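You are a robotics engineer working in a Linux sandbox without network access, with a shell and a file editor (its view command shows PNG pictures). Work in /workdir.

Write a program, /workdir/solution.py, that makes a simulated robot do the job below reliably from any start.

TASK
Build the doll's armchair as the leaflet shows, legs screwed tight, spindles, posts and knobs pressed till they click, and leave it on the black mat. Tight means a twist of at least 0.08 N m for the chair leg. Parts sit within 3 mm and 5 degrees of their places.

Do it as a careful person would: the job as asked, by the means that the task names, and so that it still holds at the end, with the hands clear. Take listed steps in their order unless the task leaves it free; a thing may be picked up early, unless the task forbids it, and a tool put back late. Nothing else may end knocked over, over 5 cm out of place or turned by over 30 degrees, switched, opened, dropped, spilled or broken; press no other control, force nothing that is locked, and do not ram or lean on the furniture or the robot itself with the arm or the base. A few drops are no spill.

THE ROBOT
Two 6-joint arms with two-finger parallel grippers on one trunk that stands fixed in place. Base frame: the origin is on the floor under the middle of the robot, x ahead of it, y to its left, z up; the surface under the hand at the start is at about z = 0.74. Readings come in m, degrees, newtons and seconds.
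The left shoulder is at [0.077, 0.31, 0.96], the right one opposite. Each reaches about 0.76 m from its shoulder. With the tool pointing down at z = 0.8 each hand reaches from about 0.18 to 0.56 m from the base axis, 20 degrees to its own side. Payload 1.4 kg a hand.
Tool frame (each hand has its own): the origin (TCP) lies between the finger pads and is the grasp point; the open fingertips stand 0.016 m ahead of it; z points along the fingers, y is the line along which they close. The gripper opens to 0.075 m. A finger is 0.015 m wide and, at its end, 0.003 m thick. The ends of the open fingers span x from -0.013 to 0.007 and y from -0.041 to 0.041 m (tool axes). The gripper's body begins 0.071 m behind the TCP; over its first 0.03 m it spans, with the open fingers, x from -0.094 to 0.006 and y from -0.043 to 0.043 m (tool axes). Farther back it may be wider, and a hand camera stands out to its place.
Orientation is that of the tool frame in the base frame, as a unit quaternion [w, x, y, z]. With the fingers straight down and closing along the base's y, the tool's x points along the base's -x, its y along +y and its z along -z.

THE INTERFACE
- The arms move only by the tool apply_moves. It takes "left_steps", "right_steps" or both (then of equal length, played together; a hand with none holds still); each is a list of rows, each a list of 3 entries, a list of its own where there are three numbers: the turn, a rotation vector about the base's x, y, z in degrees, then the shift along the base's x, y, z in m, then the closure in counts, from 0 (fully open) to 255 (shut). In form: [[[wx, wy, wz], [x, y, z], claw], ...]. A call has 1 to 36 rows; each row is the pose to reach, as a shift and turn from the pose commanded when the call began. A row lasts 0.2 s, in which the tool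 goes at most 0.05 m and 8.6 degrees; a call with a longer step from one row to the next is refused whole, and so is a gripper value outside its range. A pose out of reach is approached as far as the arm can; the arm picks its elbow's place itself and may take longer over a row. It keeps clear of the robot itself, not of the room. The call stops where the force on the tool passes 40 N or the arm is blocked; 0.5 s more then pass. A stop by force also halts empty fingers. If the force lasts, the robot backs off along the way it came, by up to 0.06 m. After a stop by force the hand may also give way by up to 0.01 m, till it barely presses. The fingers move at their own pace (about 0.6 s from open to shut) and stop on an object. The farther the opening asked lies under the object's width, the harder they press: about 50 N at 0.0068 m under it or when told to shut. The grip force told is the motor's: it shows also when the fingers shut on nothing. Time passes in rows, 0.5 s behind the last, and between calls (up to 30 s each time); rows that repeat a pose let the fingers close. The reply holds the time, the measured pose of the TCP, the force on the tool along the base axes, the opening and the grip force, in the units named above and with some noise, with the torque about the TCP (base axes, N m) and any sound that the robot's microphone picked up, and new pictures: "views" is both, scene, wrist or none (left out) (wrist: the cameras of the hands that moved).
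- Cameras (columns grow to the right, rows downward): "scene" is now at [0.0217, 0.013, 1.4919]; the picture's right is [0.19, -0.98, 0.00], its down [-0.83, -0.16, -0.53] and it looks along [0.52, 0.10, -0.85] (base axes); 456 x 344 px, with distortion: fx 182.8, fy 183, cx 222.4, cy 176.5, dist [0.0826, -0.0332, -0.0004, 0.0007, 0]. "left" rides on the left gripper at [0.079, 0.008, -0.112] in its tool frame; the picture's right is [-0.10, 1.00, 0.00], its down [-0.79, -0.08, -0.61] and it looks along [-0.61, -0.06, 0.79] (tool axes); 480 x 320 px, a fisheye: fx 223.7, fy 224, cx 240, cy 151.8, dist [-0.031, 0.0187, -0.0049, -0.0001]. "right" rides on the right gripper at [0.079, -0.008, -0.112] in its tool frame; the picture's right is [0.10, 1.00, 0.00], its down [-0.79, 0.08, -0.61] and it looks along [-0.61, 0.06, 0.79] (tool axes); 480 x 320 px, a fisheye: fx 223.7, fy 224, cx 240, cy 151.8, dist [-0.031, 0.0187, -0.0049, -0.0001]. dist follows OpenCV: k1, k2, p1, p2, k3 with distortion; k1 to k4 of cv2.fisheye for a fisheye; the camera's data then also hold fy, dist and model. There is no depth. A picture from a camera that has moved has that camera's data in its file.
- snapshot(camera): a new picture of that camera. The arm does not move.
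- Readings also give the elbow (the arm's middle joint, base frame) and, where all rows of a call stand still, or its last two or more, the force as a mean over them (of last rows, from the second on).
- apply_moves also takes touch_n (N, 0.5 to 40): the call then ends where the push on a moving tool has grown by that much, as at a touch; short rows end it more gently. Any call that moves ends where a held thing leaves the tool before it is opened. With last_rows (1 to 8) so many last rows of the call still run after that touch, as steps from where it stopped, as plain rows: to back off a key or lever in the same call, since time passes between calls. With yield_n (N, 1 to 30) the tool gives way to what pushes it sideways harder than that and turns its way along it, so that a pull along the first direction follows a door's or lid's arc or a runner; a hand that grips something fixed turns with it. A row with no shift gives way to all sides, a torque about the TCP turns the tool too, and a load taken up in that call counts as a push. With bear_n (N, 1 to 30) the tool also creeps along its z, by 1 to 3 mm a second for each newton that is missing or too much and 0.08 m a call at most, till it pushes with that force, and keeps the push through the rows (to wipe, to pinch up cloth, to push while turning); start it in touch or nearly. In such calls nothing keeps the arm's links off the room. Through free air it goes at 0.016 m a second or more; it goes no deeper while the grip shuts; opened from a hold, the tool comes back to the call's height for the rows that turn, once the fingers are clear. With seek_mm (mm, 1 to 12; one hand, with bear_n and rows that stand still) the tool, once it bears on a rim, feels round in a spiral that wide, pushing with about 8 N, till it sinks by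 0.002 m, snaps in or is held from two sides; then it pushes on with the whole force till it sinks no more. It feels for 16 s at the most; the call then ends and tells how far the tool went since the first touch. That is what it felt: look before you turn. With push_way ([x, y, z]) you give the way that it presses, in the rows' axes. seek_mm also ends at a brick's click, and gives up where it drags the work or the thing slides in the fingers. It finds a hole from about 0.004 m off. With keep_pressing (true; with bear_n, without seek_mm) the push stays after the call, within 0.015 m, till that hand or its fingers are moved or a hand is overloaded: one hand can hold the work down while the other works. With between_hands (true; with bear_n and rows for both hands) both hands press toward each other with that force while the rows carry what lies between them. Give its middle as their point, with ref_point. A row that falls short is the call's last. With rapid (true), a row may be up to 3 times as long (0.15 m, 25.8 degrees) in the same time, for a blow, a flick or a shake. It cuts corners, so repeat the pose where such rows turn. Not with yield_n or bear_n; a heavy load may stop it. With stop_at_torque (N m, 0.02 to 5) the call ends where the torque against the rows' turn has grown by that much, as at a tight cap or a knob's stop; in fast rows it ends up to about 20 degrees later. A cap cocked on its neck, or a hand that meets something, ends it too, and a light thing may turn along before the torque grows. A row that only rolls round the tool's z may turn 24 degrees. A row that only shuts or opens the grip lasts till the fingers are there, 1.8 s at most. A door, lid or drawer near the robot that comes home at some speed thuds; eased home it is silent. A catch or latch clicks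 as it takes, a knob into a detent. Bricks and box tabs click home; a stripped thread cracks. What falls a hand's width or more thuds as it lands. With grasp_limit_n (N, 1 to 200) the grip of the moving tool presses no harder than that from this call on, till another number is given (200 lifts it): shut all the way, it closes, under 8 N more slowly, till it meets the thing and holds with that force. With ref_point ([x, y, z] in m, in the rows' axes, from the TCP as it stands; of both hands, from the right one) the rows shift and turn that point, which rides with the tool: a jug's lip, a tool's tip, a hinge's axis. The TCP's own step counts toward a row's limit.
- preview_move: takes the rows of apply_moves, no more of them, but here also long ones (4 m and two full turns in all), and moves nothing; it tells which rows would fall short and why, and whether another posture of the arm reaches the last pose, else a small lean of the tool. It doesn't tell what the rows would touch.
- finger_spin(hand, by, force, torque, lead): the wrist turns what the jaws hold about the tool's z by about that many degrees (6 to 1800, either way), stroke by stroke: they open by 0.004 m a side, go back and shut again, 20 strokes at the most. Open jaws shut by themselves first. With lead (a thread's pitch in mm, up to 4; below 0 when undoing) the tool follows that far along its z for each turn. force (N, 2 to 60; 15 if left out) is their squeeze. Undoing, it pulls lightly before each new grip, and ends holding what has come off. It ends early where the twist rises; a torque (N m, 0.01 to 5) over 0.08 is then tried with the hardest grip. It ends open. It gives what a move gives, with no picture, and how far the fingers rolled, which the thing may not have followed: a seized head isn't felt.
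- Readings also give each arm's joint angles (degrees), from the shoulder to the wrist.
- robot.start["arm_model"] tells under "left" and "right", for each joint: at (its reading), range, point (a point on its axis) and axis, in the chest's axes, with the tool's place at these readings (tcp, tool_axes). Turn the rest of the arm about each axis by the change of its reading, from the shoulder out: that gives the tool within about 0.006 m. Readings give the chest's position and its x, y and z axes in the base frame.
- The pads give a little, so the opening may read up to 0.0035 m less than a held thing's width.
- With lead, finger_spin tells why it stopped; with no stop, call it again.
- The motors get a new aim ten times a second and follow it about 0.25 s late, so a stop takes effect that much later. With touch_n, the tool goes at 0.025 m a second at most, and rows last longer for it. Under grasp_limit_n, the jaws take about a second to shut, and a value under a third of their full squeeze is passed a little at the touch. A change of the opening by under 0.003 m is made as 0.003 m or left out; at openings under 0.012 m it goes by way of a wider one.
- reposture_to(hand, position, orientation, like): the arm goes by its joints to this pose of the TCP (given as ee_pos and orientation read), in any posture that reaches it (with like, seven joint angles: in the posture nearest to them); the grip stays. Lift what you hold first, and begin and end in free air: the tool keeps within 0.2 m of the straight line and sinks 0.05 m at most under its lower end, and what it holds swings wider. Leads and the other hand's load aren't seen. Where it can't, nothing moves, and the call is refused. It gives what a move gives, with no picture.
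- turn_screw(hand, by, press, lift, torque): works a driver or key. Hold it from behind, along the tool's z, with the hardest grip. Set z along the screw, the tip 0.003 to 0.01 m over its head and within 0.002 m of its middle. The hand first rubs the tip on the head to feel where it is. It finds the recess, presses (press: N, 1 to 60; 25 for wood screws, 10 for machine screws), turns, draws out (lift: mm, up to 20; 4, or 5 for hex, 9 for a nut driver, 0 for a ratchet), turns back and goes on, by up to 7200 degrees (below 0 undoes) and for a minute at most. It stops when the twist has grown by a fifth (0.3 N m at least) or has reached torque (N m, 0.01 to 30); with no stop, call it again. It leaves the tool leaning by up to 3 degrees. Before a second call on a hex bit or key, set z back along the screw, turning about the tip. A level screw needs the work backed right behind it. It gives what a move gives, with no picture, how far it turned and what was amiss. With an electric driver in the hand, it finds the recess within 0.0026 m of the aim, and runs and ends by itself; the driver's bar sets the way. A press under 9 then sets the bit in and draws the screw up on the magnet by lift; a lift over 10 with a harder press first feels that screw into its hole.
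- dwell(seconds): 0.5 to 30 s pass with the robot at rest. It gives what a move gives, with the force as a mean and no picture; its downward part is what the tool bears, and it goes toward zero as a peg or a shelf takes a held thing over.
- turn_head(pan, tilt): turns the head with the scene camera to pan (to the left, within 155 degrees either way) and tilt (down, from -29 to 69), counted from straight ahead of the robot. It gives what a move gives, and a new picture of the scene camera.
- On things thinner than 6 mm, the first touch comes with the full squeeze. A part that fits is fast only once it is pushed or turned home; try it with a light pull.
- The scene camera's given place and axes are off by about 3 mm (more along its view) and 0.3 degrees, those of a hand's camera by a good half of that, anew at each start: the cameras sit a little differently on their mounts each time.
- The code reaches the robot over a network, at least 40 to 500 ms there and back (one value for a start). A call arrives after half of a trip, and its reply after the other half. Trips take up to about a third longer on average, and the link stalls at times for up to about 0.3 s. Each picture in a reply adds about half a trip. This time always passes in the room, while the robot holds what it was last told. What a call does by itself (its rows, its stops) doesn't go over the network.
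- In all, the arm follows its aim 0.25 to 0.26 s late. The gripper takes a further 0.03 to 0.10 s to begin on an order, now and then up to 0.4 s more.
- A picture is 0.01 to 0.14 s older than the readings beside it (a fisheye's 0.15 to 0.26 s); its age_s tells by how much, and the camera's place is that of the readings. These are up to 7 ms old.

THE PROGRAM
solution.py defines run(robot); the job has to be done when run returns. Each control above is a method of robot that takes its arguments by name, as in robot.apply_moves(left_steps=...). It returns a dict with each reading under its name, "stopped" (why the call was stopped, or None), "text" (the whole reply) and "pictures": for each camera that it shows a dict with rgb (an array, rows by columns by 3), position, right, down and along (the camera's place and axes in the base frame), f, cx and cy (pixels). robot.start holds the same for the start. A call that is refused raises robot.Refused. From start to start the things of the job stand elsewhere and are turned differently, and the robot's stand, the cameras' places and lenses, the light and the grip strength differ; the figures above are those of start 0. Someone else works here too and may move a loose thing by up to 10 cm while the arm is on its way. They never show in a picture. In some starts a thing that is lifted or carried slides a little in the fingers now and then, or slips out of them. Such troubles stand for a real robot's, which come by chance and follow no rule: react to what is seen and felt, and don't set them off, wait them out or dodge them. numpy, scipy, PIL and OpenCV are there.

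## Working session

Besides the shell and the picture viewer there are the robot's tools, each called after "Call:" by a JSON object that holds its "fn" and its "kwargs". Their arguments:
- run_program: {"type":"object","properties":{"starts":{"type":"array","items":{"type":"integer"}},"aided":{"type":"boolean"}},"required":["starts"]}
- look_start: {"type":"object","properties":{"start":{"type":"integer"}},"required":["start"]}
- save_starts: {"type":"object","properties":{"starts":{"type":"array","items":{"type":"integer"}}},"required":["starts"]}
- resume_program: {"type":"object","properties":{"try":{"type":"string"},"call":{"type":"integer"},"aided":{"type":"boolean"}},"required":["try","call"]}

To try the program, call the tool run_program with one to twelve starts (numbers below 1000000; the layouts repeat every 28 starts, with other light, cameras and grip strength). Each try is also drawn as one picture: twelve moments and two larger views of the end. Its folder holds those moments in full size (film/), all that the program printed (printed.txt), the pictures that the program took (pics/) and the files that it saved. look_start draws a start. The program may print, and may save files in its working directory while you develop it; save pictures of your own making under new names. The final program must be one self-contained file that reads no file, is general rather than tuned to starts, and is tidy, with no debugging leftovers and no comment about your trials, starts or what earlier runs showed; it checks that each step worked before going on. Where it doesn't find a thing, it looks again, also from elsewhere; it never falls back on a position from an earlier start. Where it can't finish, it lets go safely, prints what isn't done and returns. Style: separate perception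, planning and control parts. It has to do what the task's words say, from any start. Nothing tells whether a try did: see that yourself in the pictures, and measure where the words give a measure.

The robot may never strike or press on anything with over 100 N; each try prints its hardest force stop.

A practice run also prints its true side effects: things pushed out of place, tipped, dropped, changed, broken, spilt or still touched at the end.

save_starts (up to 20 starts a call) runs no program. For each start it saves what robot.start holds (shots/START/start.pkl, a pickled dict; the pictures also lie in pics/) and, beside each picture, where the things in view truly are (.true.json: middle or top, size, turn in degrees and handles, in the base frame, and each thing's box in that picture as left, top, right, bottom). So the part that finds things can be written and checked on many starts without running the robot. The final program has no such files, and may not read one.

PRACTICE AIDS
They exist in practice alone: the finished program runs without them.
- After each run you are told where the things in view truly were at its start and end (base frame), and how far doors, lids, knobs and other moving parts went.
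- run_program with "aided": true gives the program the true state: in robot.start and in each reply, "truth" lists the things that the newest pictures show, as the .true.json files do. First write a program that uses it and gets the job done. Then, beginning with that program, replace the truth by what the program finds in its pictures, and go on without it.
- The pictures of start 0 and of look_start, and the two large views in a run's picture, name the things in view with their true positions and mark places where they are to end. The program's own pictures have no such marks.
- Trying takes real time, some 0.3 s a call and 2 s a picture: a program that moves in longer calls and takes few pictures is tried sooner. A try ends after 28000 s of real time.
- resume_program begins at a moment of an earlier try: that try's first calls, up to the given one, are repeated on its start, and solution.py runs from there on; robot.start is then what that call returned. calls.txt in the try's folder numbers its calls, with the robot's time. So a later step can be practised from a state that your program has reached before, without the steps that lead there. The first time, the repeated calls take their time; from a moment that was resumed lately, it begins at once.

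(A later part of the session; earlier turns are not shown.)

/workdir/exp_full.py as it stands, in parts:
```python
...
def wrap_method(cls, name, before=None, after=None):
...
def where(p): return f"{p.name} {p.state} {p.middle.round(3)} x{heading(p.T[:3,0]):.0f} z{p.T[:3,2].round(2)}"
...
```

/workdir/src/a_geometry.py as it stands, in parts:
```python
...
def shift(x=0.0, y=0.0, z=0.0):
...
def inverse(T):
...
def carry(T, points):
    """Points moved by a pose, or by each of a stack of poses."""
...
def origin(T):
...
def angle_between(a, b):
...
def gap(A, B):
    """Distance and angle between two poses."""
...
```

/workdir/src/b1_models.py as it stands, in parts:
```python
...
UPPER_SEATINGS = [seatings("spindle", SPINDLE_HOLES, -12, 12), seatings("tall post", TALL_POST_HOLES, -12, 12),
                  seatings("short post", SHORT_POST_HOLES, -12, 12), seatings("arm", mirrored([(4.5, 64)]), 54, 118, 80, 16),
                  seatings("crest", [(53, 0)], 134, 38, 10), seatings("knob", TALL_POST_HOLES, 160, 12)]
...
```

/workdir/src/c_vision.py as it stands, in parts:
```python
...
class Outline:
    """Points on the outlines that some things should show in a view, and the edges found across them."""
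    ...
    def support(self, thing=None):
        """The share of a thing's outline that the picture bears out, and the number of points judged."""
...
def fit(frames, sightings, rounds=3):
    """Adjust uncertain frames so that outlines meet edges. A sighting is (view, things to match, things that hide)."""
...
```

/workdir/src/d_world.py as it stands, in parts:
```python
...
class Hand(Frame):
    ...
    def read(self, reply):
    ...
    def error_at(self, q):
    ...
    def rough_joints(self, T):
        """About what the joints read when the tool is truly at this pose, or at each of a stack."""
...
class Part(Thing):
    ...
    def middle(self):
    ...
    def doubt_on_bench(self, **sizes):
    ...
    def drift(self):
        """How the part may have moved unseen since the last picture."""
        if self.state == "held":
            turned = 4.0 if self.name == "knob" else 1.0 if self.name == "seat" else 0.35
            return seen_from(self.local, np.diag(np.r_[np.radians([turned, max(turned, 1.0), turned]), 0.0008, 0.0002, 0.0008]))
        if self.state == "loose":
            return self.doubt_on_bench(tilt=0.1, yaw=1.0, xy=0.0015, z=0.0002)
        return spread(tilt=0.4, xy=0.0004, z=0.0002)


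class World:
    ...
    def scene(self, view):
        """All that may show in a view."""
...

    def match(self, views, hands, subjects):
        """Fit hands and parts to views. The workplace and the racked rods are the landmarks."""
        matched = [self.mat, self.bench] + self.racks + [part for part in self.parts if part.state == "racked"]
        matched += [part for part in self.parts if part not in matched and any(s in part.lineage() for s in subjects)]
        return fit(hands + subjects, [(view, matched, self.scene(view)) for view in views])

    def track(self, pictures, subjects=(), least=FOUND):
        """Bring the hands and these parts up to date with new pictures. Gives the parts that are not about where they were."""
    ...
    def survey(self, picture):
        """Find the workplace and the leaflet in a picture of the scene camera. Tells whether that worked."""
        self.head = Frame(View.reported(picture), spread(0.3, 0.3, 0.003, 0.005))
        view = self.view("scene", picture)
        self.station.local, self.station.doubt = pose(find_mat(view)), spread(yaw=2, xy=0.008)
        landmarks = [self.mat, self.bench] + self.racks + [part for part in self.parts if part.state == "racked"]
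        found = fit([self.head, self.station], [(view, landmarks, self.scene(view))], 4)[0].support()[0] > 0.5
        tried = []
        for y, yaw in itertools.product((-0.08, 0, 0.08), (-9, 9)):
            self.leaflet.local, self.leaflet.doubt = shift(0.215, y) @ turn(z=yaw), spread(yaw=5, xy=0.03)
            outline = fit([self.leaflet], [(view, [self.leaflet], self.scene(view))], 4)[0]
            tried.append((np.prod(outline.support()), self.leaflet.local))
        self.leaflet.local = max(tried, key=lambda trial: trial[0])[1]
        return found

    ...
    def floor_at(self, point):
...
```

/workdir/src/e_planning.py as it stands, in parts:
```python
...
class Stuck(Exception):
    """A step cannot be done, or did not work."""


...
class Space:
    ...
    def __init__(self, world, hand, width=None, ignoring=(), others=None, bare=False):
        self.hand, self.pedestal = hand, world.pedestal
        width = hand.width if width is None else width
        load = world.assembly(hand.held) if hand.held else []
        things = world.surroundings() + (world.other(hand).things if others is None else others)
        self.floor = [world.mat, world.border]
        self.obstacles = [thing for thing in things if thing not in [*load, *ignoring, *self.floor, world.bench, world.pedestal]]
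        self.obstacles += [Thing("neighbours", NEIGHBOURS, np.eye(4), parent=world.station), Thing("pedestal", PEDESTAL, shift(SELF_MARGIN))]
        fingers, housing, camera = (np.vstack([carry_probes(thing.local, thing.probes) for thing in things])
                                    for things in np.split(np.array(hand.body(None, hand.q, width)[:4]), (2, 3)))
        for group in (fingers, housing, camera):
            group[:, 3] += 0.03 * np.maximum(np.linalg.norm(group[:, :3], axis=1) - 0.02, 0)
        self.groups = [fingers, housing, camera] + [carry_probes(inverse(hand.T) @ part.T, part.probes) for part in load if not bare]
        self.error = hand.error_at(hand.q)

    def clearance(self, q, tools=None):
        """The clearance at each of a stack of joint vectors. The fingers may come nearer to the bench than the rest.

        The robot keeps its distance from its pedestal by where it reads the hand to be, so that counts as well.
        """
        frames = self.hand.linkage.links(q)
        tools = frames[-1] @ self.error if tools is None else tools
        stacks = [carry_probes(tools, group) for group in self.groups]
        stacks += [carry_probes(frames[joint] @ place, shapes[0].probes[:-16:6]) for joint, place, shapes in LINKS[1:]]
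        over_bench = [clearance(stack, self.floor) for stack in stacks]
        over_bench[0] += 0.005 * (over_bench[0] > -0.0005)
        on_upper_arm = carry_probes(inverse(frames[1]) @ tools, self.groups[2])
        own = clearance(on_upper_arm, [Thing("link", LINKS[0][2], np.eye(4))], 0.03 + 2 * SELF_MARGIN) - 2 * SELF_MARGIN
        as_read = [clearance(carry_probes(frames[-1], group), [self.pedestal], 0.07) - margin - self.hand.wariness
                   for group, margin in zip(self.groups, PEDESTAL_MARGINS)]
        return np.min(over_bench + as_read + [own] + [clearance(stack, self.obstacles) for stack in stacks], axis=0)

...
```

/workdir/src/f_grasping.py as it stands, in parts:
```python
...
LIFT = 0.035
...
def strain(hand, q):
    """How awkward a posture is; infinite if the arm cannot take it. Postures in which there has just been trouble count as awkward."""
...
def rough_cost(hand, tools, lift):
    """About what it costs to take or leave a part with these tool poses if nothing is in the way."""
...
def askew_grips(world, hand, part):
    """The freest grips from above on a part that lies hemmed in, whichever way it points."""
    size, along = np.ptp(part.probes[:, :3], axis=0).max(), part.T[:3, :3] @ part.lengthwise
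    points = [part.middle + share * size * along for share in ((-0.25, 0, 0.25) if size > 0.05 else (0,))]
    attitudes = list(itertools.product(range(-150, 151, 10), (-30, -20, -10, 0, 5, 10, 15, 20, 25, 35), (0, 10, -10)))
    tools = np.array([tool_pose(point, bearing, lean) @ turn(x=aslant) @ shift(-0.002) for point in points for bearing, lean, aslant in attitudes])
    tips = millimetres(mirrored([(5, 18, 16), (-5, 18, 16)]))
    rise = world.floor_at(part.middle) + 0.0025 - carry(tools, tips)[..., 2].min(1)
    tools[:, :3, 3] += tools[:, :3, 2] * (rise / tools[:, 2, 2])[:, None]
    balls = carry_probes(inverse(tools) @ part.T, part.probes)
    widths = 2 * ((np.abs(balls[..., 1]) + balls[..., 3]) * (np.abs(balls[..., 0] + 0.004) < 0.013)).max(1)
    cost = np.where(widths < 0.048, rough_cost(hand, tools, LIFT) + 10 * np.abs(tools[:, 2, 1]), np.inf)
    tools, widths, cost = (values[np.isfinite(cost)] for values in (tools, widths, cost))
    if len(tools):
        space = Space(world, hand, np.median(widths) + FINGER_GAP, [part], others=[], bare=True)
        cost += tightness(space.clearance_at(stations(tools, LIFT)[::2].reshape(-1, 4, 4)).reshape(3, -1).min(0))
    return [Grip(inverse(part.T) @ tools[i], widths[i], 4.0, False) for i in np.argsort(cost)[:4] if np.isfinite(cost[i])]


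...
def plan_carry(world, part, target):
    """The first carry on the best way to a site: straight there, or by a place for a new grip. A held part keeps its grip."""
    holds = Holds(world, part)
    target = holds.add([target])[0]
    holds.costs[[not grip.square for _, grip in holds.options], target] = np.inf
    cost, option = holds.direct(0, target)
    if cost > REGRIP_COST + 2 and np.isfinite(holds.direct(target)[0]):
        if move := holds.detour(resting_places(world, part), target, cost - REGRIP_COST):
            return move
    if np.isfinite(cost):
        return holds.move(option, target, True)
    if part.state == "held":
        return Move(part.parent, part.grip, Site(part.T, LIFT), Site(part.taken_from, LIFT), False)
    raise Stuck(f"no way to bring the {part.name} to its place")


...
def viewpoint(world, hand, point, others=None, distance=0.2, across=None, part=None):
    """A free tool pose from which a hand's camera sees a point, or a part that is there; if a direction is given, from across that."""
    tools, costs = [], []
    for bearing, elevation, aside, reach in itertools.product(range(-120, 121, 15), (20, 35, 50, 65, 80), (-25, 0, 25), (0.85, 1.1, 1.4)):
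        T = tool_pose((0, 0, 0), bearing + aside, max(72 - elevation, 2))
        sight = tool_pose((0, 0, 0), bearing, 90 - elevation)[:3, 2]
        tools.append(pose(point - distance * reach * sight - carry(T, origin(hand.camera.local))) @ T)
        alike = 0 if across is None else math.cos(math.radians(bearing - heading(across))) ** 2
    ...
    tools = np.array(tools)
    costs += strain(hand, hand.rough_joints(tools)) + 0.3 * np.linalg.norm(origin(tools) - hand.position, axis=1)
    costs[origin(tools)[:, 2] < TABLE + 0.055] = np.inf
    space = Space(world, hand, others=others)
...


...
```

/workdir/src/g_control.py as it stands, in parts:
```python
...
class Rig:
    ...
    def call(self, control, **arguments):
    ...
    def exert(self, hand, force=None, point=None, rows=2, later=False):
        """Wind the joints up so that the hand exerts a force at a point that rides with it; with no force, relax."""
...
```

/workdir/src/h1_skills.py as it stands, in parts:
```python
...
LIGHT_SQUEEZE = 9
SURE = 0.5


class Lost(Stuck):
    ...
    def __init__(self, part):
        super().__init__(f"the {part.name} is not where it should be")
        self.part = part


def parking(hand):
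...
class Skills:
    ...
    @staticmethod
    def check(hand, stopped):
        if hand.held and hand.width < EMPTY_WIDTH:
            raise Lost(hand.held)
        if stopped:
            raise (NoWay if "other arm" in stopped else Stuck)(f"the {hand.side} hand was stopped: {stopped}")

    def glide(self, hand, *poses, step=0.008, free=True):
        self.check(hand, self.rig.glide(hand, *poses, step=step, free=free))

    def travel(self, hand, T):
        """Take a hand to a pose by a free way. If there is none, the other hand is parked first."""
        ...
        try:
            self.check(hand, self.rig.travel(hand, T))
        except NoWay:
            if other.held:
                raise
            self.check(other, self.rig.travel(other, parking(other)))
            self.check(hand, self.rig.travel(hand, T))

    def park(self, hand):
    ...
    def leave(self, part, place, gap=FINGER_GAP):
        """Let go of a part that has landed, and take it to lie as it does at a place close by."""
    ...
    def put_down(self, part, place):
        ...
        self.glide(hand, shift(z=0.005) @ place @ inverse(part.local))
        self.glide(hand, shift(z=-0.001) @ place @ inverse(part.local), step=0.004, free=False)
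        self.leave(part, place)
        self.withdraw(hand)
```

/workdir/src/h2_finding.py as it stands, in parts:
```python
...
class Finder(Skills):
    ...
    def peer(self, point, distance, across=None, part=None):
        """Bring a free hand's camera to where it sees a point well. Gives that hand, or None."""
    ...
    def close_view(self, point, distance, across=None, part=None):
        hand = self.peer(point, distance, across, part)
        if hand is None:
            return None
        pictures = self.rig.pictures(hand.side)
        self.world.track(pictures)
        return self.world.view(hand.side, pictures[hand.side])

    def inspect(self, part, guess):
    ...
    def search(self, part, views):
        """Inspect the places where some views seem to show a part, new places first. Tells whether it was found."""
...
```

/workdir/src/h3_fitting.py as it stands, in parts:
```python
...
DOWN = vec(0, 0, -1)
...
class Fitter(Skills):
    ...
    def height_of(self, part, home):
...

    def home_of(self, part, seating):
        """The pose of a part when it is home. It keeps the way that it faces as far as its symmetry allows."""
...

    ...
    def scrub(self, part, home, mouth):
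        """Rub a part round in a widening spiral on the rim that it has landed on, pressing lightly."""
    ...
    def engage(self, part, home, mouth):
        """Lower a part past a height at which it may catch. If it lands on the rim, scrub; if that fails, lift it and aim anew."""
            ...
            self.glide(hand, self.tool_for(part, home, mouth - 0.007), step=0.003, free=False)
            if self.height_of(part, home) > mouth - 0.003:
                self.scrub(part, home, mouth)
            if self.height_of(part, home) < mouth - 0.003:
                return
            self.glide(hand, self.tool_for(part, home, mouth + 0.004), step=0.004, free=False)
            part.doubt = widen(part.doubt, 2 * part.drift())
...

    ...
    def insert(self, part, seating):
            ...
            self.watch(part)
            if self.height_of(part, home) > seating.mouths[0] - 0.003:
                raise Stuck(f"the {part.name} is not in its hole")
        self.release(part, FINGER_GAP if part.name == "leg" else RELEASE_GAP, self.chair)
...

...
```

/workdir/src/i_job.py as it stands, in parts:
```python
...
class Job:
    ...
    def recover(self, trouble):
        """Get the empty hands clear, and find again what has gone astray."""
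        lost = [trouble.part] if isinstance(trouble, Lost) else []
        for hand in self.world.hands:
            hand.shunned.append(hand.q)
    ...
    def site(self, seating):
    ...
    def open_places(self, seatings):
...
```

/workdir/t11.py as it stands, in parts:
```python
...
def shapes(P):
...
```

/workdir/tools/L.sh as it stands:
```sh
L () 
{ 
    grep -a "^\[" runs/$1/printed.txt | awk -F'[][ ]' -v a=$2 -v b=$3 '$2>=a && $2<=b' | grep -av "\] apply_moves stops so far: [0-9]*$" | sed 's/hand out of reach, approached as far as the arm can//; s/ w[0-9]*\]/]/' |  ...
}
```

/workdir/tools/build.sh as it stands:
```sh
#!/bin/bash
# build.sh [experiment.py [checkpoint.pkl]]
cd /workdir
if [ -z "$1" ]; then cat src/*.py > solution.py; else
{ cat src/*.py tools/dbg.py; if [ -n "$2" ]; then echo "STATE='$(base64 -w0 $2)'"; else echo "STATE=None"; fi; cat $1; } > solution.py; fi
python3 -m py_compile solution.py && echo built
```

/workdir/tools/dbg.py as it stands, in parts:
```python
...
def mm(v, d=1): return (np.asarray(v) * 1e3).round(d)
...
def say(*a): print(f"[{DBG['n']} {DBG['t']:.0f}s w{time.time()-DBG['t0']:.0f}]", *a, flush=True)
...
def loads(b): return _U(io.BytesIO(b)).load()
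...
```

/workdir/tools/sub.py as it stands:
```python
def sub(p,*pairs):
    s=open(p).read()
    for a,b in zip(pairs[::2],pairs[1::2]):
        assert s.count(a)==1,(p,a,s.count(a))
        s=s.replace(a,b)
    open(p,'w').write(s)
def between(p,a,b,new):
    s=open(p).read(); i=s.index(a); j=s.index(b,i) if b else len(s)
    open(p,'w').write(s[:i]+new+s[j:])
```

```bash
cd /workdir && cat > /tmp/e.py <<'EOF'
exec(open('/workdir/tools/sub.py').read())
sub('src/e_planning.py',
'''    """A step cannot be done, or did not work."""
''','''    """A step cannot be done, or did not work. If a part is given, that should be looked for anew."""

    def __init__(self, message, part=None):
        super().__init__(message)
        self.part = part
''',
'''        self.error = hand.error_at(hand.q)
''','',
'''        tools = frames[-1] @ self.error if tools is None else tools
''','''        tools = frames[-1] @ self.hand.error_at(q) if tools is None else tools
''')
sub('src/h1_skills.py',
'''        super().__init__(f"the {part.name} is not where it should be")
        self.part = part
''','''        super().__init__(f"the {part.name} is not where it should be", part)
''',
'''SURE = 0.5
''','''SURE = 0.5
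HELD_UP = 0.018
''',
'''    def check(hand, stopped):
''','''    def check(hand, stopped, goal=None):
        """After a move: make sure that the load is still there, that nothing stopped the hand, and that it got to its goal."""
''',
'''(f"the {hand.side} hand was stopped: {stopped}")
''','''(f"the {hand.side} hand was stopped: {stopped}")
        if goal is not None and gap(hand.T, goal)[0] > HELD_UP:
            raise Stuck(f"the {hand.side} hand is held up")
''',
'''        self.check(hand, self.rig.glide(hand, *poses, step=step, free=free))
''','''        self.check(hand, self.rig.glide(hand, *poses, step=step, free=free), poses[-1] if free else None)
''',
'''        try:
            self.check(hand, self.rig.travel(hand, T))
''','''        try:
            self.check(hand, self.rig.travel(hand, T), T)
''',
'''parking(other)))
            self.check(hand, self.rig.travel(hand, T))
''','''parking(other)))
            self.check(hand, self.rig.travel(hand, T), T)
''')
sub('src/i_job.py',
'''        lost = [trouble.part] if isinstance(trouble, Lost) else []
''','''        lost = [trouble.part] if getattr(trouble, "part", None) else []
''')
sub('src/f_grasping.py',
'''    raise Stuck(f"no way to bring the {part.name} to its place")''','''    raise Stuck(f"no way to bring the {part.name} to its place", part)''',
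'''(-30, -20, -10, 0, 5, 10, 15, 20, 25, 35), (0, 10, -10)))''','''(-30, -20, -10, 0, 5, 10, 15, 20, 25, 35, 45), (0, 5, -5, 10, -10)))''',
'''world.floor_at(part.middle) + 0.0025 -''','''world.floor_at(part.middle) + 0.002 -''',
'''    cost = np.where(widths < 0.048, rough_cost(hand, tools, LIFT) + 10 * np.abs(tools[:, 2, 1]), np.inf)
    tools, widths, cost = (values[np.isfinite(cost)] for values in (tools, widths, cost))
''','''    shallow = np.maximum(carry(inverse(tools), part.middle[None])[:, 0, 2] - 0.010, 0)
    risks = 10 * np.abs(tools[:, 2, 1]) + (shallow / 0.0015) ** 2
    cost = np.where(widths < 0.048, rough_cost(hand, tools, LIFT) + risks, np.inf)
    tools, widths, risks, cost = (values[np.isfinite(cost)] for values in (tools, widths, risks, cost))
''',
'''widths[i], 4.0, False)''','''widths[i], 4 + 2 * risks[i], False)''',
'''    costs += strain(hand, hand.rough_joints(tools)) + 0.3''','''    q = hand.rough_joints(tools)
    costs += strain(hand, q) + np.maximum(45 - np.nan_to_num(q[:, 2]), 0) / 15 + 0.3''')
sub('src/d_world.py',
'''            return self.doubt_on_bench(tilt=0.1, yaw=1.0, xy=0.0015, z=0.0002)''',
'''            return self.doubt_on_bench(tilt=0.1, yaw=max(1.0, 0.09 / self.shapes[0].radius), xy=0.0015, z=0.0002)''',
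'''    def match(self, views, hands, subjects):
        """Fit hands and parts to views. The workplace and the racked rods are the landmarks."""
        matched = [self.mat, self.bench] + self.racks + [part for part in self.parts if part.state == "racked"]
''','''    def landmarks(self):
        return [self.mat, self.bench] + self.racks + [part for part in self.parts if part.state == "racked"]

    def belies(self, view):
        """Whether a view does not show the landmarks where they should be, as when the hand was still swaying."""
        share, count = Outline(view, self.landmarks(), self.scene(view)).support()
        return share < 0.3 and count > 40

    def match(self, views, hands, subjects):
        """Fit hands and parts to views."""
        matched = self.landmarks()
''',
'''        landmarks = [self.mat, self.bench] + self.racks + [part for part in self.parts if part.state == "racked"]
        found = fit([self.head, self.station], [(view, landmarks, self.scene(view))], 4)''',
'''        found = fit([self.head, self.station], [(view, self.landmarks(), self.scene(view))], 4)''')
sub('src/h2_finding.py',
'''        hand = self.peer(point, distance, across, part)
        if hand is None:
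            return None
        pictures = self.rig.pictures(hand.side)
        self.world.track(pictures)
        return self.world.view(hand.side, pictures[hand.side])
''','''        """A view of a point from a hand's camera, in which the landmarks are where they should be; None if there is none."""
        hand = self.peer(point, distance, across, part)
        for _ in range(2) if hand else ():
            pictures = self.rig.pictures(hand.side)
            self.world.track(pictures)
            view = self.world.view(hand.side, pictures[hand.side])
            if not self.world.belies(view):
                return view
            hand.shunned.append(hand.q)
            self.rig.call("dwell", seconds=1)
        return None
''')
sub('src/h3_fitting.py',
'''    def home_of(self, part, seating):''','''    def is_past(self, part, home, mouth):
        """Whether a part has gone down past a mouth. The farther aside it seems, the surer that must be, since the arm flexes."""
        aside = np.linalg.norm((carry(inverse(self.chair.T @ home) @ part.T, part.pins) - part.pins)[:, :2], axis=1).max()
        return mouth - self.height_of(part, home) > np.clip(aside, 0.003, 0.006)

    def home_of(self, part, seating):''',
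'''            if self.height_of(part, home) > mouth - 0.003:
                self.scrub(part, home, mouth)
            if self.height_of(part, home) < mouth - 0.003:
                return
''','''            if not self.is_past(part, home, mouth):
                self.scrub(part, home, mouth)
            if self.is_past(part, home, mouth):
                return
''',
'''            if self.height_of(part, home) > mouth - 0.003:
                self.engage(part, home, mouth)''','''            if not self.is_past(part, home, mouth):
                self.engage(part, home, mouth)''',
'''            if self.height_of(part, home) > seating.mouths[0] - 0.003:
''','''            if not self.is_past(part, home, seating.mouths[0]):
''')
EOF
python3 /tmp/e.py; grep -n "def carry\b" -A8 src/a_geometry.py; grep -n "def inverse" -A8 src/a_geometry.py; grep -n "dwell\|def snapshot" tools/mock.py | head
```

```text
69:def carry(T, points):
70-    """Points moved by a pose, or by each of a stack of poses."""
71-    return np.asarray(points, float) @ T[..., :3, :3].swapaxes(-1, -2) + (T[:3, 3] if T.ndim == 2 else T[..., None, :3, 3])
72-
73-
74-def origin(T):
75-    return T[..., :3, 3].copy()
76-
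77-
65:def inverse(T):
66-    return np.linalg.inv(T)
67-
68-
69-def carry(T, points):
70-    """Points moved by a pose, or by each of a stack of poses."""
71-    return np.asarray(points, float) @ T[..., :3, :3].swapaxes(-1, -2) + (T[:3, 3] if T.ndim == 2 else T[..., None, :3, 3])
72-
73-
101:    def snapshot(s,camera):
```

```bash
cd /workdir && export OMP_NUM_THREADS=1 && sed -n 85,110p tools/mock.py | cut -c1-220; cat > /tmp/m.py <<'EOF'
import re,glob,numpy as np
v=[]
for f in sorted(glob.glob('runs/020_*/printed.txt')+glob.glob('runs/018_*/printed.txt')):
    for l in open(f,errors='ignore'):
        m=re.search(r'^\[(\d+).*?\] look ([\d.]+)/(\d+) \| [lr]  r\[[^|]*$',l)
        if m:
            v.append(float(m[2]))
            if v[-1]<0.55: print(f[5:17],m[1],m[2],m[3])
print(len(v),np.percentile(v,[1,5,50]))
EOF
python3 /tmp/m.py
cat > tools/t93.py <<'EOF'
exec(open('/workdir/tools/libd.py').read())
for run, ck in (('020_start84','0740'),):
    n, job = loads(open(f'runs/{run}/ck/{ck}.pkl','rb').read())
    w = job.world
    part = [p for p in w.parts if p.name=='knob' and p.middle[0]>0.6][0]
    base = part.local
    for dx in (0, 0.02, 0.04, 0.06, 0.08):
        part.local = shift(dx) @ base
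        t=time.time()
        for g in askew_grips(w, w.hands[0], part)[:2]:
            T = part.T @ g.pose
            print('  ', 'cost %.1f'%g.cost, 'w', mm(g.width), 'lean %.0f'%angle_between(T[:3,2], DOWN), 'aslant %.2f'%T[2,1], 'depth', 16-mm(carry(inverse(T), part.middle))[2])
        try:
            m = plan_carry(w, part, job.site(job.open_places(UPPER_SEATINGS[-1])[0]))
            T = m.source.pose @ m.grip.pose
            print(part.middle, m.hand.side, m.grip.square, m.grip.cost, 'lean %.0f'%angle_between(T[:3,2], DOWN), m.last, '%.1f s'%(time.time()-t))
        except Stuck as e: print(part.middle, e)
EOF
python3 tools/t93.py
```

```text
            if h.held:
                s.carried[h]+=1; f=s.faults.get(s.takes)
                if f=='slide' and s.carried[h]==3: h.held.local=turn(y=12)@shift(z=0.005)@h.held.local; print('MOCK: slide',h.held.name)
                if f=='slip' and s.carried[h]==3:
                    p=h.held; s.drop(h); s.place(h,h.q,0.0); stopped='slipped'; print('MOCK: slip',p.name)
                    if p is not s.w.chair: s.scatter(p,p.middle,0.15)
            if h.held and servo.push is not None and servo.push[0][2]<-10 and s.seat_of(h.held): text='heard: click'
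            for name,things in () if 'fast' in sys.argv else (('hand',h.things[:4]),('load',s.w.assembly(h.held) if h.held else [])):
                own=s.w.assembly(h.held) if h.held else []
                obs=[t for t in s.w.surroundings()+s.w.other(h).things if t not in own and t is not s.leg.get(h) and (name=='hand' or t.name in('finger','housing','camera','link','leaflet'))]
                for t in things:
                    for o in obs:
                        c=clearance(carry_probes(t.T[None],t.probes),[o])[0]
                        if c<-0.0015: print(f'MOCK: touch {h.side} {t.name} - {o.name} {1000*c:.1f} at call {s.n}')
        s.t+=0.9; s.n+=1; r=s.reply(text); r['stopped']=stopped; return r
    def turn_head(s,**k): return s.reply()
    def snapshot(s,camera):
        s.t+=0.7; s.n+=1; s.pics+=1; r=s.reply(); w=s.w; pic=dict(s.start['pictures'][camera])
        if s.faults.get(s.takes+1)=='move':
            h=w.hands[camera=='right']; near=[p for p in w.parts if p.state=='loose' and length(p.middle-h.position)<0.08]
            if near: s.scatter(near[0],near[0].middle,0.08); print('MOCK: moved',near[0].name); del s.faults[s.takes+1]
        v=w.view(camera,pic); T=v.T; pic.update(position=origin(T),right=T[:3,0],down=T[:3,1],along=T[:3,2])
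        if s.vision:
            px=np.stack(np.meshgrid(*[np.arange(n) for n in v.size]),-1); rays=v.rays(px)
            rg,ti=cast(v.position,rays.reshape(-1,3),w.scene(v)); rg=rg.reshape(px.shape[:2]); ti=ti.reshape(px.shape[:2]+(3,))
            ti=np.where(np.isnan(ti),np.where(np.isfinite(rg)[...,None],(0.5,0.1,-0.25),(0.2,-0.15,0.02)),ti)+(-0.25,0.17,4.45/4)
018_start60/ 80 0.07 862
020_start84/ 757 0.01 120
636 [0.7435 0.8    0.91  ]
   cost 4.0 w 28.2 lean 45 aslant 0.00 depth 7.4
   cost 4.0 w 28.8 lean 45 aslant 0.00 depth 7.4
[0.6752 0.3276 0.7493] left False 4.0 lean 45 False 2.1 s
   cost 4.0 w 28.8 lean 45 aslant 0.00 depth 7.4
   cost 5.3 w 28.5 lean 45 aslant 0.06 depth 5.800000000000001
[0.6952 0.3276 0.7493] left False 4.0 lean 45 False 2.2 s
   cost 9.0 w 28.5 lean 46 aslant 0.12 depth 4.300000000000001
[0.7152 0.3276 0.7493] left False 8.982085685600858 lean 46 False 1.4 s
[0.7352 0.3276 0.7493] no way to bring the knob to its place
[0.7552 0.3276 0.7493] no way to bring the knob to its place
```

```bash
cd /workdir && export OMP_NUM_THREADS=1 && sed -i 's/^    def turn_head(s,\*\*k): return s.reply()/&\n    def dwell(s,**k): return s.reply()/' tools/mock.py && cat tools/mockall.sh && time bash tools/mockall.sh "$(seq -s ' ' 0 27)" fast 2>&1 | tail -40 | cut -c1-200
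```

```text
#!/bin/bash
# mockall.sh "starts" extra args
cd /workdir; export OMP_NUM_THREADS=1 OPENBLAS_NUM_THREADS=1; S=$1; shift
echo $S | tr ' ' '\n' | xargs -P2 -I{} sh -c "timeout 1500 python3 tools/mock.py {} trace dump $* > /tmp/m{}.txt 2>&1"
for s in $S; do grep -v "^   [a-z]" /tmp/m$s.txt | sed 's/ at call.*//; s/ -[0-9.]*$//' | grep -v "^The chair is built" | cut -c1-150 | uniq -c | tail -8; done
Still running in the background as job /tmp/bash_jobs.1000/6929231d696d (pid 13276).
```

```bash
cd /workdir && for s in 108 88 86 104 109 106 111 101 105 110; do echo "== $s"; grep -a "## TROUBLE\|stopped in row" runs/020_start$s/printed.txt | grep -av "TROUBLE the .* hand was stopped" | cut -c1-150; done
```

```text
== 108
[428 971s w1493] apply_moves stopped in row 1 (left hand): the force on the tool passed its limit at 40 N (the readings are from after the stop); the 
[815 1806s w2658] ## TROUBLE the knob cannot be fitted in this grip present < mount < persist
== 88
[72 170s w274] ## TROUBLE a straight move is out of the right hand's reach glide < glide < arc < screw < mount < persist
== 86
[826 1829s w2803] ## TROUBLE the knob is not where it should be look < watch < present < mount < persist
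== 104
[744 1872s w2553] ## TROUBLE the knob is not where it should be check_grip < take < take_as_planned < pick_up < bring < mount < persist
[824 2104s w2865] apply_moves stopped in row 19 (left hand): the arm was blocked; the commanded pose is now the measured one
[824 2104s w2865] ##   push 32.0 knob pins [[-3.2, -4.1, -0.8]] tilt [-1.5 -1.6 -0.1] F [-3.3  3.1  4.3] click False stopped in row 19 (left hand): th
[831 2113s w2885] ## TROUBLE the knob is not home verify < insert < mount < persist
== 109
[320 791s w1152] apply_moves stopped in row 2 (left hand): the force on the tool passed its limit at 46 N (the readings are from after the stop); the 
[321 792s w1153] ## TROUBLE the leg is not where it should be check_grip < take < take_as_planned < pick_up < bring < mount < persist
[697 1717s w2383] apply_moves stopped in row 26 (right hand): the force on the tool passed its limit at 40 N (the readings are from after the stop); t
Trouble: the right hand was stopped: stopped in row 26 (right hand): the force on the tool passed its limit at 40 N (the readings are from after the s
[950 2365s w3448] ## TROUBLE the knob is not home verify < insert < mount < persist
== 106
[774 1724s w2440] apply_moves stopped in row 6 (left hand): the held thing left the tool; the commanded pose is now the measured one
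Trouble: the left hand was stopped: stopped in row 6 (left hand): the held thing left the tool; the commanded pose is now the measured one
== 111
== 101
== 105
== 110
```

```bash
cd /workdir && . tools/L.sh; L 020_start108 421 431 200; python3 tools/t90.py 020_start108 425 430 left | cut -c1-200; echo; L 020_start106 768 792 170
```

```text
[421 953s] ##  took left  knob held [0.254 0.175 0.749] x123 z[ 0.51 -0.79 -0.34] lean 20 w 17.6
[422 955s] left [0.254  0.1752 0.7919] q [-42.  32. 117.  47.   4.  16.] lag [ 0.3 -0.7 -0.9  1.   0.4  0.8] F [-0.4 -0.6 -2.3] M [-0.05 -0.02  0.  ] w 17.6 miss [ 0.2  0.2 -1. ] [-0.  -0.1  0. ]
[424 965s] look 0.96/312 | l  r[0.14 0.04 0.37] t[-0.9 -0.4  0.8] | knob 0.82 r[-0.93  5.27  0.37] t[-1.8 -0.1 -1.2]
[425 966s]   settle True [-0.2  0.2 -0.3]
[426 969s] left [0.2535 0.1779 0.7601] q [-38.  16. 143.  12.  -3.  25.] lag [ 0.3  0.4  0.1  0.1 -0.6  0.6] F [-0.9  1.   3.6] M [0.04 0.05 0.  ] w 17.6 miss [-0.1  0.6 -1.3] [ 0.1 -0.1 -0.1]
[427 970s] left [0.253  0.1782 0.7581] q [-38.  17. 143.  12.  -3.  25.] lag [ 0.3  1.4  0.2 -0.9 -0.6 -0.1] F [ 0.  -0.1  7.5] M [0.09 0.12 0.  ] w 17.6 miss [-0.6  0.9  2.7] [ 0.1 -0.1 -0. ]
[428 971s] apply_moves stopped in row 1 (left hand): the force on the tool passed its limit at 40 N (the readings are from after the stop); the commanded pose is now the measured one
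[429 975s] left [0.2611 0.1629 0.8058] q [-39.  10. 135.  26.  -3.  23.] lag [-0.7 -0.9 -0.8  0.9  0.5  0.1] F [ 3.1 -1.8 -1.8] M [0.02 0.04 0.01] w 37.6 miss [ 0.3  0.1 -0.6] [-0.1  0.1  0.4]
[429 975s] ##  put down knob loose [0.254 0.176 0.749] x-60 z[ 0.5  -0.87  0.  ]
[431 977s] look 0.97/347 | l  r[-0.09 -0.08 -0.1 ] t[-0.4  0.1  0.6]
[431 977s] identify 0.91 knob loose [0.257 0.172 0.749] x116 z[ 0.42 -0.84 -0.34]
425 apply_moves ['left_steps'] 2 t 966.0 pos [250.6 162.7 792.8] q [-38.2   9.7 140.6  21.1  -3.1  24.8] aim-q [ 0.3 -1.1  0.4 -0.3 -0.6  0.8] True F [ 1.4 -2.4 -0.3] w 0.0176 None
426 apply_moves ['left_steps'] 11 t 968.8 pos [250.1 163.2 761.1] q [-38.1  16.3 142.8  12.3  -3.2  25. ] aim-q [ 0.3  0.4  0.1  0.1 -0.6  0.6] True F [-0.9  1.   3.6] w 0.0176 None
427 apply_moves ['left_steps'] 5 t 970.4 pos [249.4 163.3 759.1] q [-38.1  16.7 143.   11.7  -3.2  24.9] aim-q [ 0.3  1.4  0.2 -0.9 -0.6 -0.1] True F [ 0.  -0.1  7.5] w 0.0176 None
428 apply_moves ['left_steps'] 2 t 971.2 pos [247.8 163.3 758.3] q [-38.1  17.1 142.9  11.9  -3.5  24.9] aim-q [ 0.3  1.   0.3 -1.1 -0.3 -0.1] True F [-0.2 -1.3  3.3] w 0.0376 stopped in row 1 (left h
429 apply_moves ['left_steps'] 15 t 974.9 pos [257.6 147.5 808.1] q [-39.3  10.1 135.4  26.2  -3.4  23.2] aim-q [-0.7 -0.9 -0.8  0.9  0.5  0.1] False F [ 3.1 -1.8 -1.8] w 0.0376 None
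430 apply_moves ['left_steps'] 8 t 977.1 pos [286.8 141.4 803.9] q [-30.4   7.8 140.5  17.9 -21.   64.9] aim-q [ 0.1 -0.6 -0.1 -0.1 -0.4  0.6] False F [ 0.8 -1.9 -0.6] w 0.0376 None

[768 1710s] left [0.6448 0.401  0.7899] q [  8.  62.  59.  24.  11. -24.] lag [ 0.   0.5 -0.9 -0.5 -0.5  0.6] F [-6.8 -0.7  0.5] M [0.01 0.03 0.02] w 63.0 miss [ 5.6 -1.8
[769 1710s] look 0.88/263 | l  r[-0.07 -0.01 -0.06] t[ 0.2  0.  -0.7] | arm 0.89 r[ 0.03 -0.    0.02] t[-0.   0.4 -0.2]
[770 1714s] left [0.6584 0.4073 0.7645] q [  8.  70.  50.  26.  11. -23.] lag [-0.   0.4 -0.7  0.4 -0.4  0.5] F [-8.  -1.6  0.4] M [-0.01 -0.05  0.06] w 63.0 miss [ 3.2 -
[771 1715s]   settle True [0.8 0.3 0.9]
[772 1719s] ##  took left askew arm held [0.68  0.439 0.746] x-124 z[-0.  0.  1.] lean 36 w 25.8
[773 1721s] left [0.6538 0.4108 0.7923] q [  9.  67.  49.  31.  11. -23.] lag [-0.2 -1.6 -1.2  0.6  0.5  0.2] F [ 0.8 -0.2 -1.3] M [ 0.   -0.05  0.03] w 25.6 miss [-1.8 -
[774 1724s] apply_moves stopped in row 6 (left hand): the held thing left the tool; the commanded pose is now the measured one
[774 1724s] ## TROUBLE the left hand was stopped: stopped in row 6 (left hand): the held thing left the tool; the commanded pose is now the measured one check < travel < 
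[778 1730s] left [0.5911 0.3661 0.8831] q [  3.  44.  70.  39.  23. -54.] lag [-0.7 -1.1 -0.9  1.4  0.3 -0.4] F [6.3 1.1 0. ] M [-0.03 -0.03 -0.06] w 38.0 miss [-1.4 -0.5
[781 1734s] look 0.94/90 | l  r[ 0.28 -0.24  0.07] t[-1.4 -1.1 -0.2]
[781 1734s] identify 0.86 arm loose [0.66  0.412 0.747] x-138 z[0. 0. 1.]
[784 1739s] look 0.77/178 | l  r[ 0.19  0.16 -0.02] t[1.5 0.1 0.1]
[784 1739s] ##  inspect [0.626 0.421 0.826] True arm loose [0.66  0.412 0.747] x-138 z[0. 0. 1.]
[788 1746s] look 0.95/289 | l  r[-0.06  0.05 -0.15] t[-1.4 -0.7  0.8] | arm 0.97 r[ 0.   -0.    0.21] t[ 0.1 -1.9 -0.2]
[789 1749s] left [0.6559 0.405  0.7812] q [  4.  66.  56.  22.  27. -28.] lag [-0.3  0.5 -1.1 -0.4 -0.2  0.5] F [-7.1 -1.   0.7] M [0.   0.06 0.05] w 46.0 miss [ 5.4 -0.6
[790 1749s] look 0.95/315 | l  r[-0.08  0.08 -0.08] t[ 0.5 -0.1 -0.1] | arm 0.96 r[0.01 0.   0.24] t[-0.2 -0.8 -0.3]
[791 1752s] left [0.6663 0.4187 0.7568] q [  5.  73.  46.  25.  26. -27.] lag [-0.3  0.1 -0.4  0.3 -0.2  0.6] F [-11.   -1.3   2.4] M [ 0.03 -0.03  0.07] w 46.0 miss [ 1.
```

```bash
cd /workdir; ls -lt /tmp/m*.txt | head -4; for s in $(seq 0 27); do [ /tmp/m$s.txt -nt src/h3_fitting.py ] && echo "$s $(grep -c Trouble /tmp/m$s.txt) $(tail -1 /tmp/m$s.txt | cut -c1-100)"; done
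```

```text
-rw-r--r-- 1 agent agent  1595 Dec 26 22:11 /tmp/m1.txt
-rw-r--r-- 1 agent agent    31 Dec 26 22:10 /tmp/m2.txt
-rw-r--r-- 1 agent agent  1883 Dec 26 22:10 /tmp/m0.txt
-rw-r--r-- 1 agent agent  2942 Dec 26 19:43 /tmp/mockall.txt
0 6 start 0: robot 19056s calls 10033 pics 6412 cpu 1200 takes 13 true mounted 11 yaw -30 [-0.011  0.   
1 4    mount arm cpu 108 robot 1160
2 0    search crest  cpu 0 robot 6
```

```bash
cd /workdir && kill -- -13276; cut -c1-170 /tmp/m0.txt | head -40; echo; cut -c1-170 /tmp/m1.txt | head -30; grep -n "vision\|fast" tools/mock.py | cut -c1-220
```

```text
   search crest  cpu 0 robot 7
   search crest  cpu 72 robot 1148
   search arm  cpu 2 robot 16
   search arm  cpu 88 robot 1195
   search arm  cpu 4 robot 14
   search arm  cpu 87 robot 1251
   search knob  cpu 1 robot 17
   search knob  cpu 1 robot 13
   get_ready cpu 255 robot 3719
   clear_ground cpu 0 robot 0
   mount leg cpu 3 robot 40
   mount leg cpu 1 robot 37
   mount leg cpu 2 robot 41
   mount leg cpu 1 robot 37
   search crest  cpu 0 robot 7
   search crest  cpu 76 robot 1194
   search arm  cpu 1 robot 12
   search arm  cpu 87 robot 1284
   search arm  cpu 1 robot 13
   search arm  cpu 84 robot 1352
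   search knob  cpu 0 robot 12
   search knob  cpu 80 robot 1306
   search knob  cpu 0 robot 12
   search knob  cpu 82 robot 1284
   clear_ground cpu 0 robot 0
   carry_by_leg left cpu 0 robot 46
   stand_up right cpu 1 robot 73
   stand_chair  cpu 17 robot 119
   stand_chair  cpu 0 robot 0
   mount spindle cpu 2 robot 52
   mount spindle cpu 1 robot 48
   mount spindle cpu 1 robot 49
   mount tall post cpu 2 robot 54
   mount tall post cpu 1 robot 55
   mount short post cpu 3 robot 54
   mount short post cpu 4 robot 49
   search arm  cpu 66 robot 1253
   mount arm cpu 66 robot 1253
Trouble: the arm is not found
   search arm  cpu 87 robot 1367

   search crest  cpu 0 robot 6
   search crest  cpu 65 robot 1038
   search arm  cpu 1 robot 13
   search arm  cpu 84 robot 1133
   search arm  cpu 1 robot 12
   search arm  cpu 78 robot 1165
   search knob  cpu 1 robot 11
   search knob  cpu 1 robot 13
   get_ready cpu 231 robot 3450
   clear_ground cpu 0 robot 0
   mount leg cpu 2 robot 39
   mount leg cpu 1 robot 35
   mount leg cpu 3 robot 47
   mount leg cpu 2 robot 38
   search crest  cpu 0 robot 6
   search crest  cpu 68 robot 1128
   search arm  cpu 0 robot 11
   search arm  cpu 89 robot 1203
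   search arm  cpu 1 robot 10
   search arm  cpu 84 robot 1221
   search knob  cpu 0 robot 9
   search knob  cpu 82 robot 1255
   search knob  cpu 0 robot 10
   search knob  cpu 79 robot 1228
   clear_ground cpu 0 robot 0
   carry_by_leg right cpu 1 robot 47
   stand_up left cpu 1 robot 74
   stand_chair  cpu 10 robot 120
   stand_chair  cpu 0 robot 0
   mount spindle cpu 1 robot 51
1:"""Kinematic stand-in for the simulator: checks logic and planning only.  usage: mock.py start [vision] [fault=kind@n,...]"""
7:    def __init__(s,n,vision,faults=()):
8:        s.vision,s.faults,s.t,s.n,s.pics=vision,dict(faults),0.,0,0; s.rng=np.random.default_rng(n)
92:            for name,things in () if 'fast' in sys.argv else (('hand',h.things[:4]),('load',s.w.assembly(h.held) if h.held else [])):
108:        if s.vision:
152:    M=Mock(n,'vision' in sys.argv,faults)
153:    if not M.vision: blind(M)
157:    if 'fast' in sys.argv:
```

```bash
cd /workdir && grep -n "def blind" -A6 tools/mock.py | cut -c1-160; sed -i 's/^def blind(M):/&\n    World.belies=lambda *a: False/' tools/mock.py; cat > /tmp/e.py <<'EOF'
exec(open('/workdir/tools/sub.py').read())
sub('src/h1_skills.py',
'''step=0.004, free=False)
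        self.leave(part, place)
''','''step=0.004, free=False)
        self.rig.exert(hand, later=True)
        self.leave(part, place)
''')
EOF
python3 /tmp/e.py; export OMP_NUM_THREADS=1; time bash tools/mockall.sh "0 1 2 3" fast 2>&1 | tail -40 | cut -c1-200
```

```text
120:def blind(m):
121-    def twin(w,p):
122-        c=[t for t in m.w.parts if t.name==p.name]; return min(c,key=lambda t:length(t.middle-p.middle))
123-    def track(w,pictures,subjects=(),least=0):
124-        missing=[]
125-        for p in subjects:
126-            t=twin(w,p)
Still running in the background as job /tmp/bash_jobs.1000/dde2d4bb443e (pid 13640).
```

```bash
cd /workdir && kill -- -13640; sed -i 's/^def blind(m):/&\n    World.belies=lambda *a: False/' tools/mock.py; sed -n 120,122p tools/mock.py; export OMP_NUM_THREADS=1; time timeout 500 bash tools/mockall.sh "0 1 2 3" fast 2>&1 | tail -40 | cut -c1-200
```

```text
def blind(m):
    World.belies=lambda *a: False
    def twin(w,p):
real	8m20.014s
user	0m0.017s
sys	0m0.000s
```

```bash
cd /workdir && ps aux | grep mock | grep -v grep | awk '{print $2,$10,$11,$12,$13,$14}'; for s in 0 1 2 3; do echo == $s; tail -3 /tmp/m$s.txt | cut -c1-150; done
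```

```text
13558 0:00 timeout 1500 python3 tools/mock.py
13655 0:00 timeout 1500 python3 tools/mock.py
13656 0:00 timeout 1500 python3 tools/mock.py
13843 0:00 timeout 1500 python3 tools/mock.py
13847 0:00 timeout 1500 python3 tools/mock.py
== 0
   mount knob cpu 3 robot 50
The chair is built and stands on the mat.
start 0: robot 1128s calls 505 pics 155 cpu 137 takes 20 true mounted 16 yaw -15 [-0.033  0.022]
== 1
   mount knob cpu 2 robot 51
The chair is built and stands on the mat.
start 1: robot 1174s calls 527 pics 164 cpu 166 takes 21 true mounted 16 yaw 0 [-0.033 -0.022]
== 2
   mount leg cpu 2 robot 34
   mount leg cpu 2 robot 45
   mount leg cpu 1 robot 36
== 3
   search knob  cpu 1 robot 7
   search knob  cpu 0 robot 4
   get_ready cpu 2 robot 82
```

```bash
cd /workdir && pkill -f tools/mock.py; pkill xargs; sleep 1; export OMP_NUM_THREADS=1; cat >> exp.py <<'EOF'
def after_travel(s, r, hand, T, *a, **k):
    if gap(hand.T, T)[0] > 0.01: say('travel miss', hand.side, mm(origin(hand.T) - origin(T)), hand.q.round(0))
wrap_method(Rig, 'travel', after=after_travel)
EOF
cp exp.py exp_full.py; (timeout 560 python3 tools/mock.py 14 fast exp vision > /tmp/a.txt 2>&1 &) ; timeout 560 python3 tools/mock.py 25 fast > /tmp/b.txt 2>&1; tail -3 /tmp/b.txt | cut -c1-200; wait; sleep 150; grep -a "TROUBLE\|FAILED\|undone\|END\|^start" /tmp/a.txt | cut -c1-170 | tail -20; tail -1 /tmp/a.txt | cut -c1-200
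```

```text
The chair is built and stands on the mat.
start 25: robot 1297s calls 569 pics 177 cpu 173 takes 23 true mounted 16 yaw 60 [-0.011 -0.021]
[80 166s w62] ## TROUBLE need at least one array to concatenate vstack < fit < match < match < track < track < screw < mount < persist
[103 206s w67] ## TROUBLE need at least one array to concatenate vstack < fit < match < match < track < track < screw < mount < persist
[127 257s w72] ## TROUBLE need at least one array to concatenate vstack < fit < match < match < track < track < screw < mount < persist
[148 298s w77] ## TROUBLE need at least one array to concatenate vstack < fit < match < match < track < track < screw < mount < persist
[560 1207s w255] ## undone []
[560 1207s w255] ## END cpu 251
start 14: robot 1207s calls 560 pics 173 cpu 251 takes 22 true mounted 16 yaw -45 [-0.    -0.001]
start 14: robot 1207s calls 560 pics 173 cpu 251 takes 22 true mounted 16 yaw -45 [-0.    -0.001]
```

```bash
cd /workdir && bash tools/build.sh exp.py && cp -r src bak/src_run21; python3 -c "
used=[29,31,33,35,36,37,38,42,46,47,51,53,56,58,60,61,62,63,67,68,69,71,72,81,84,86,88,98,101,104,105,106,108,109,110,111]
import collections; c=collections.Counter(u%28 for u in used); print([(k,c[k]) for k in range(28)])"
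```

```text
built
[(0, 2), (1, 1), (2, 2), (3, 1), (4, 2), (5, 2), (6, 1), (7, 2), (8, 1), (9, 1), (10, 1), (11, 1), (12, 1), (13, 1), (14, 2), (15, 1), (16, 1), (17, 1), (18, 1), (19, 1), (20, 1), (21, 1), (22, 1), (23, 1), (24, 1), (25, 3), (26, 1), (27, 1)]
```

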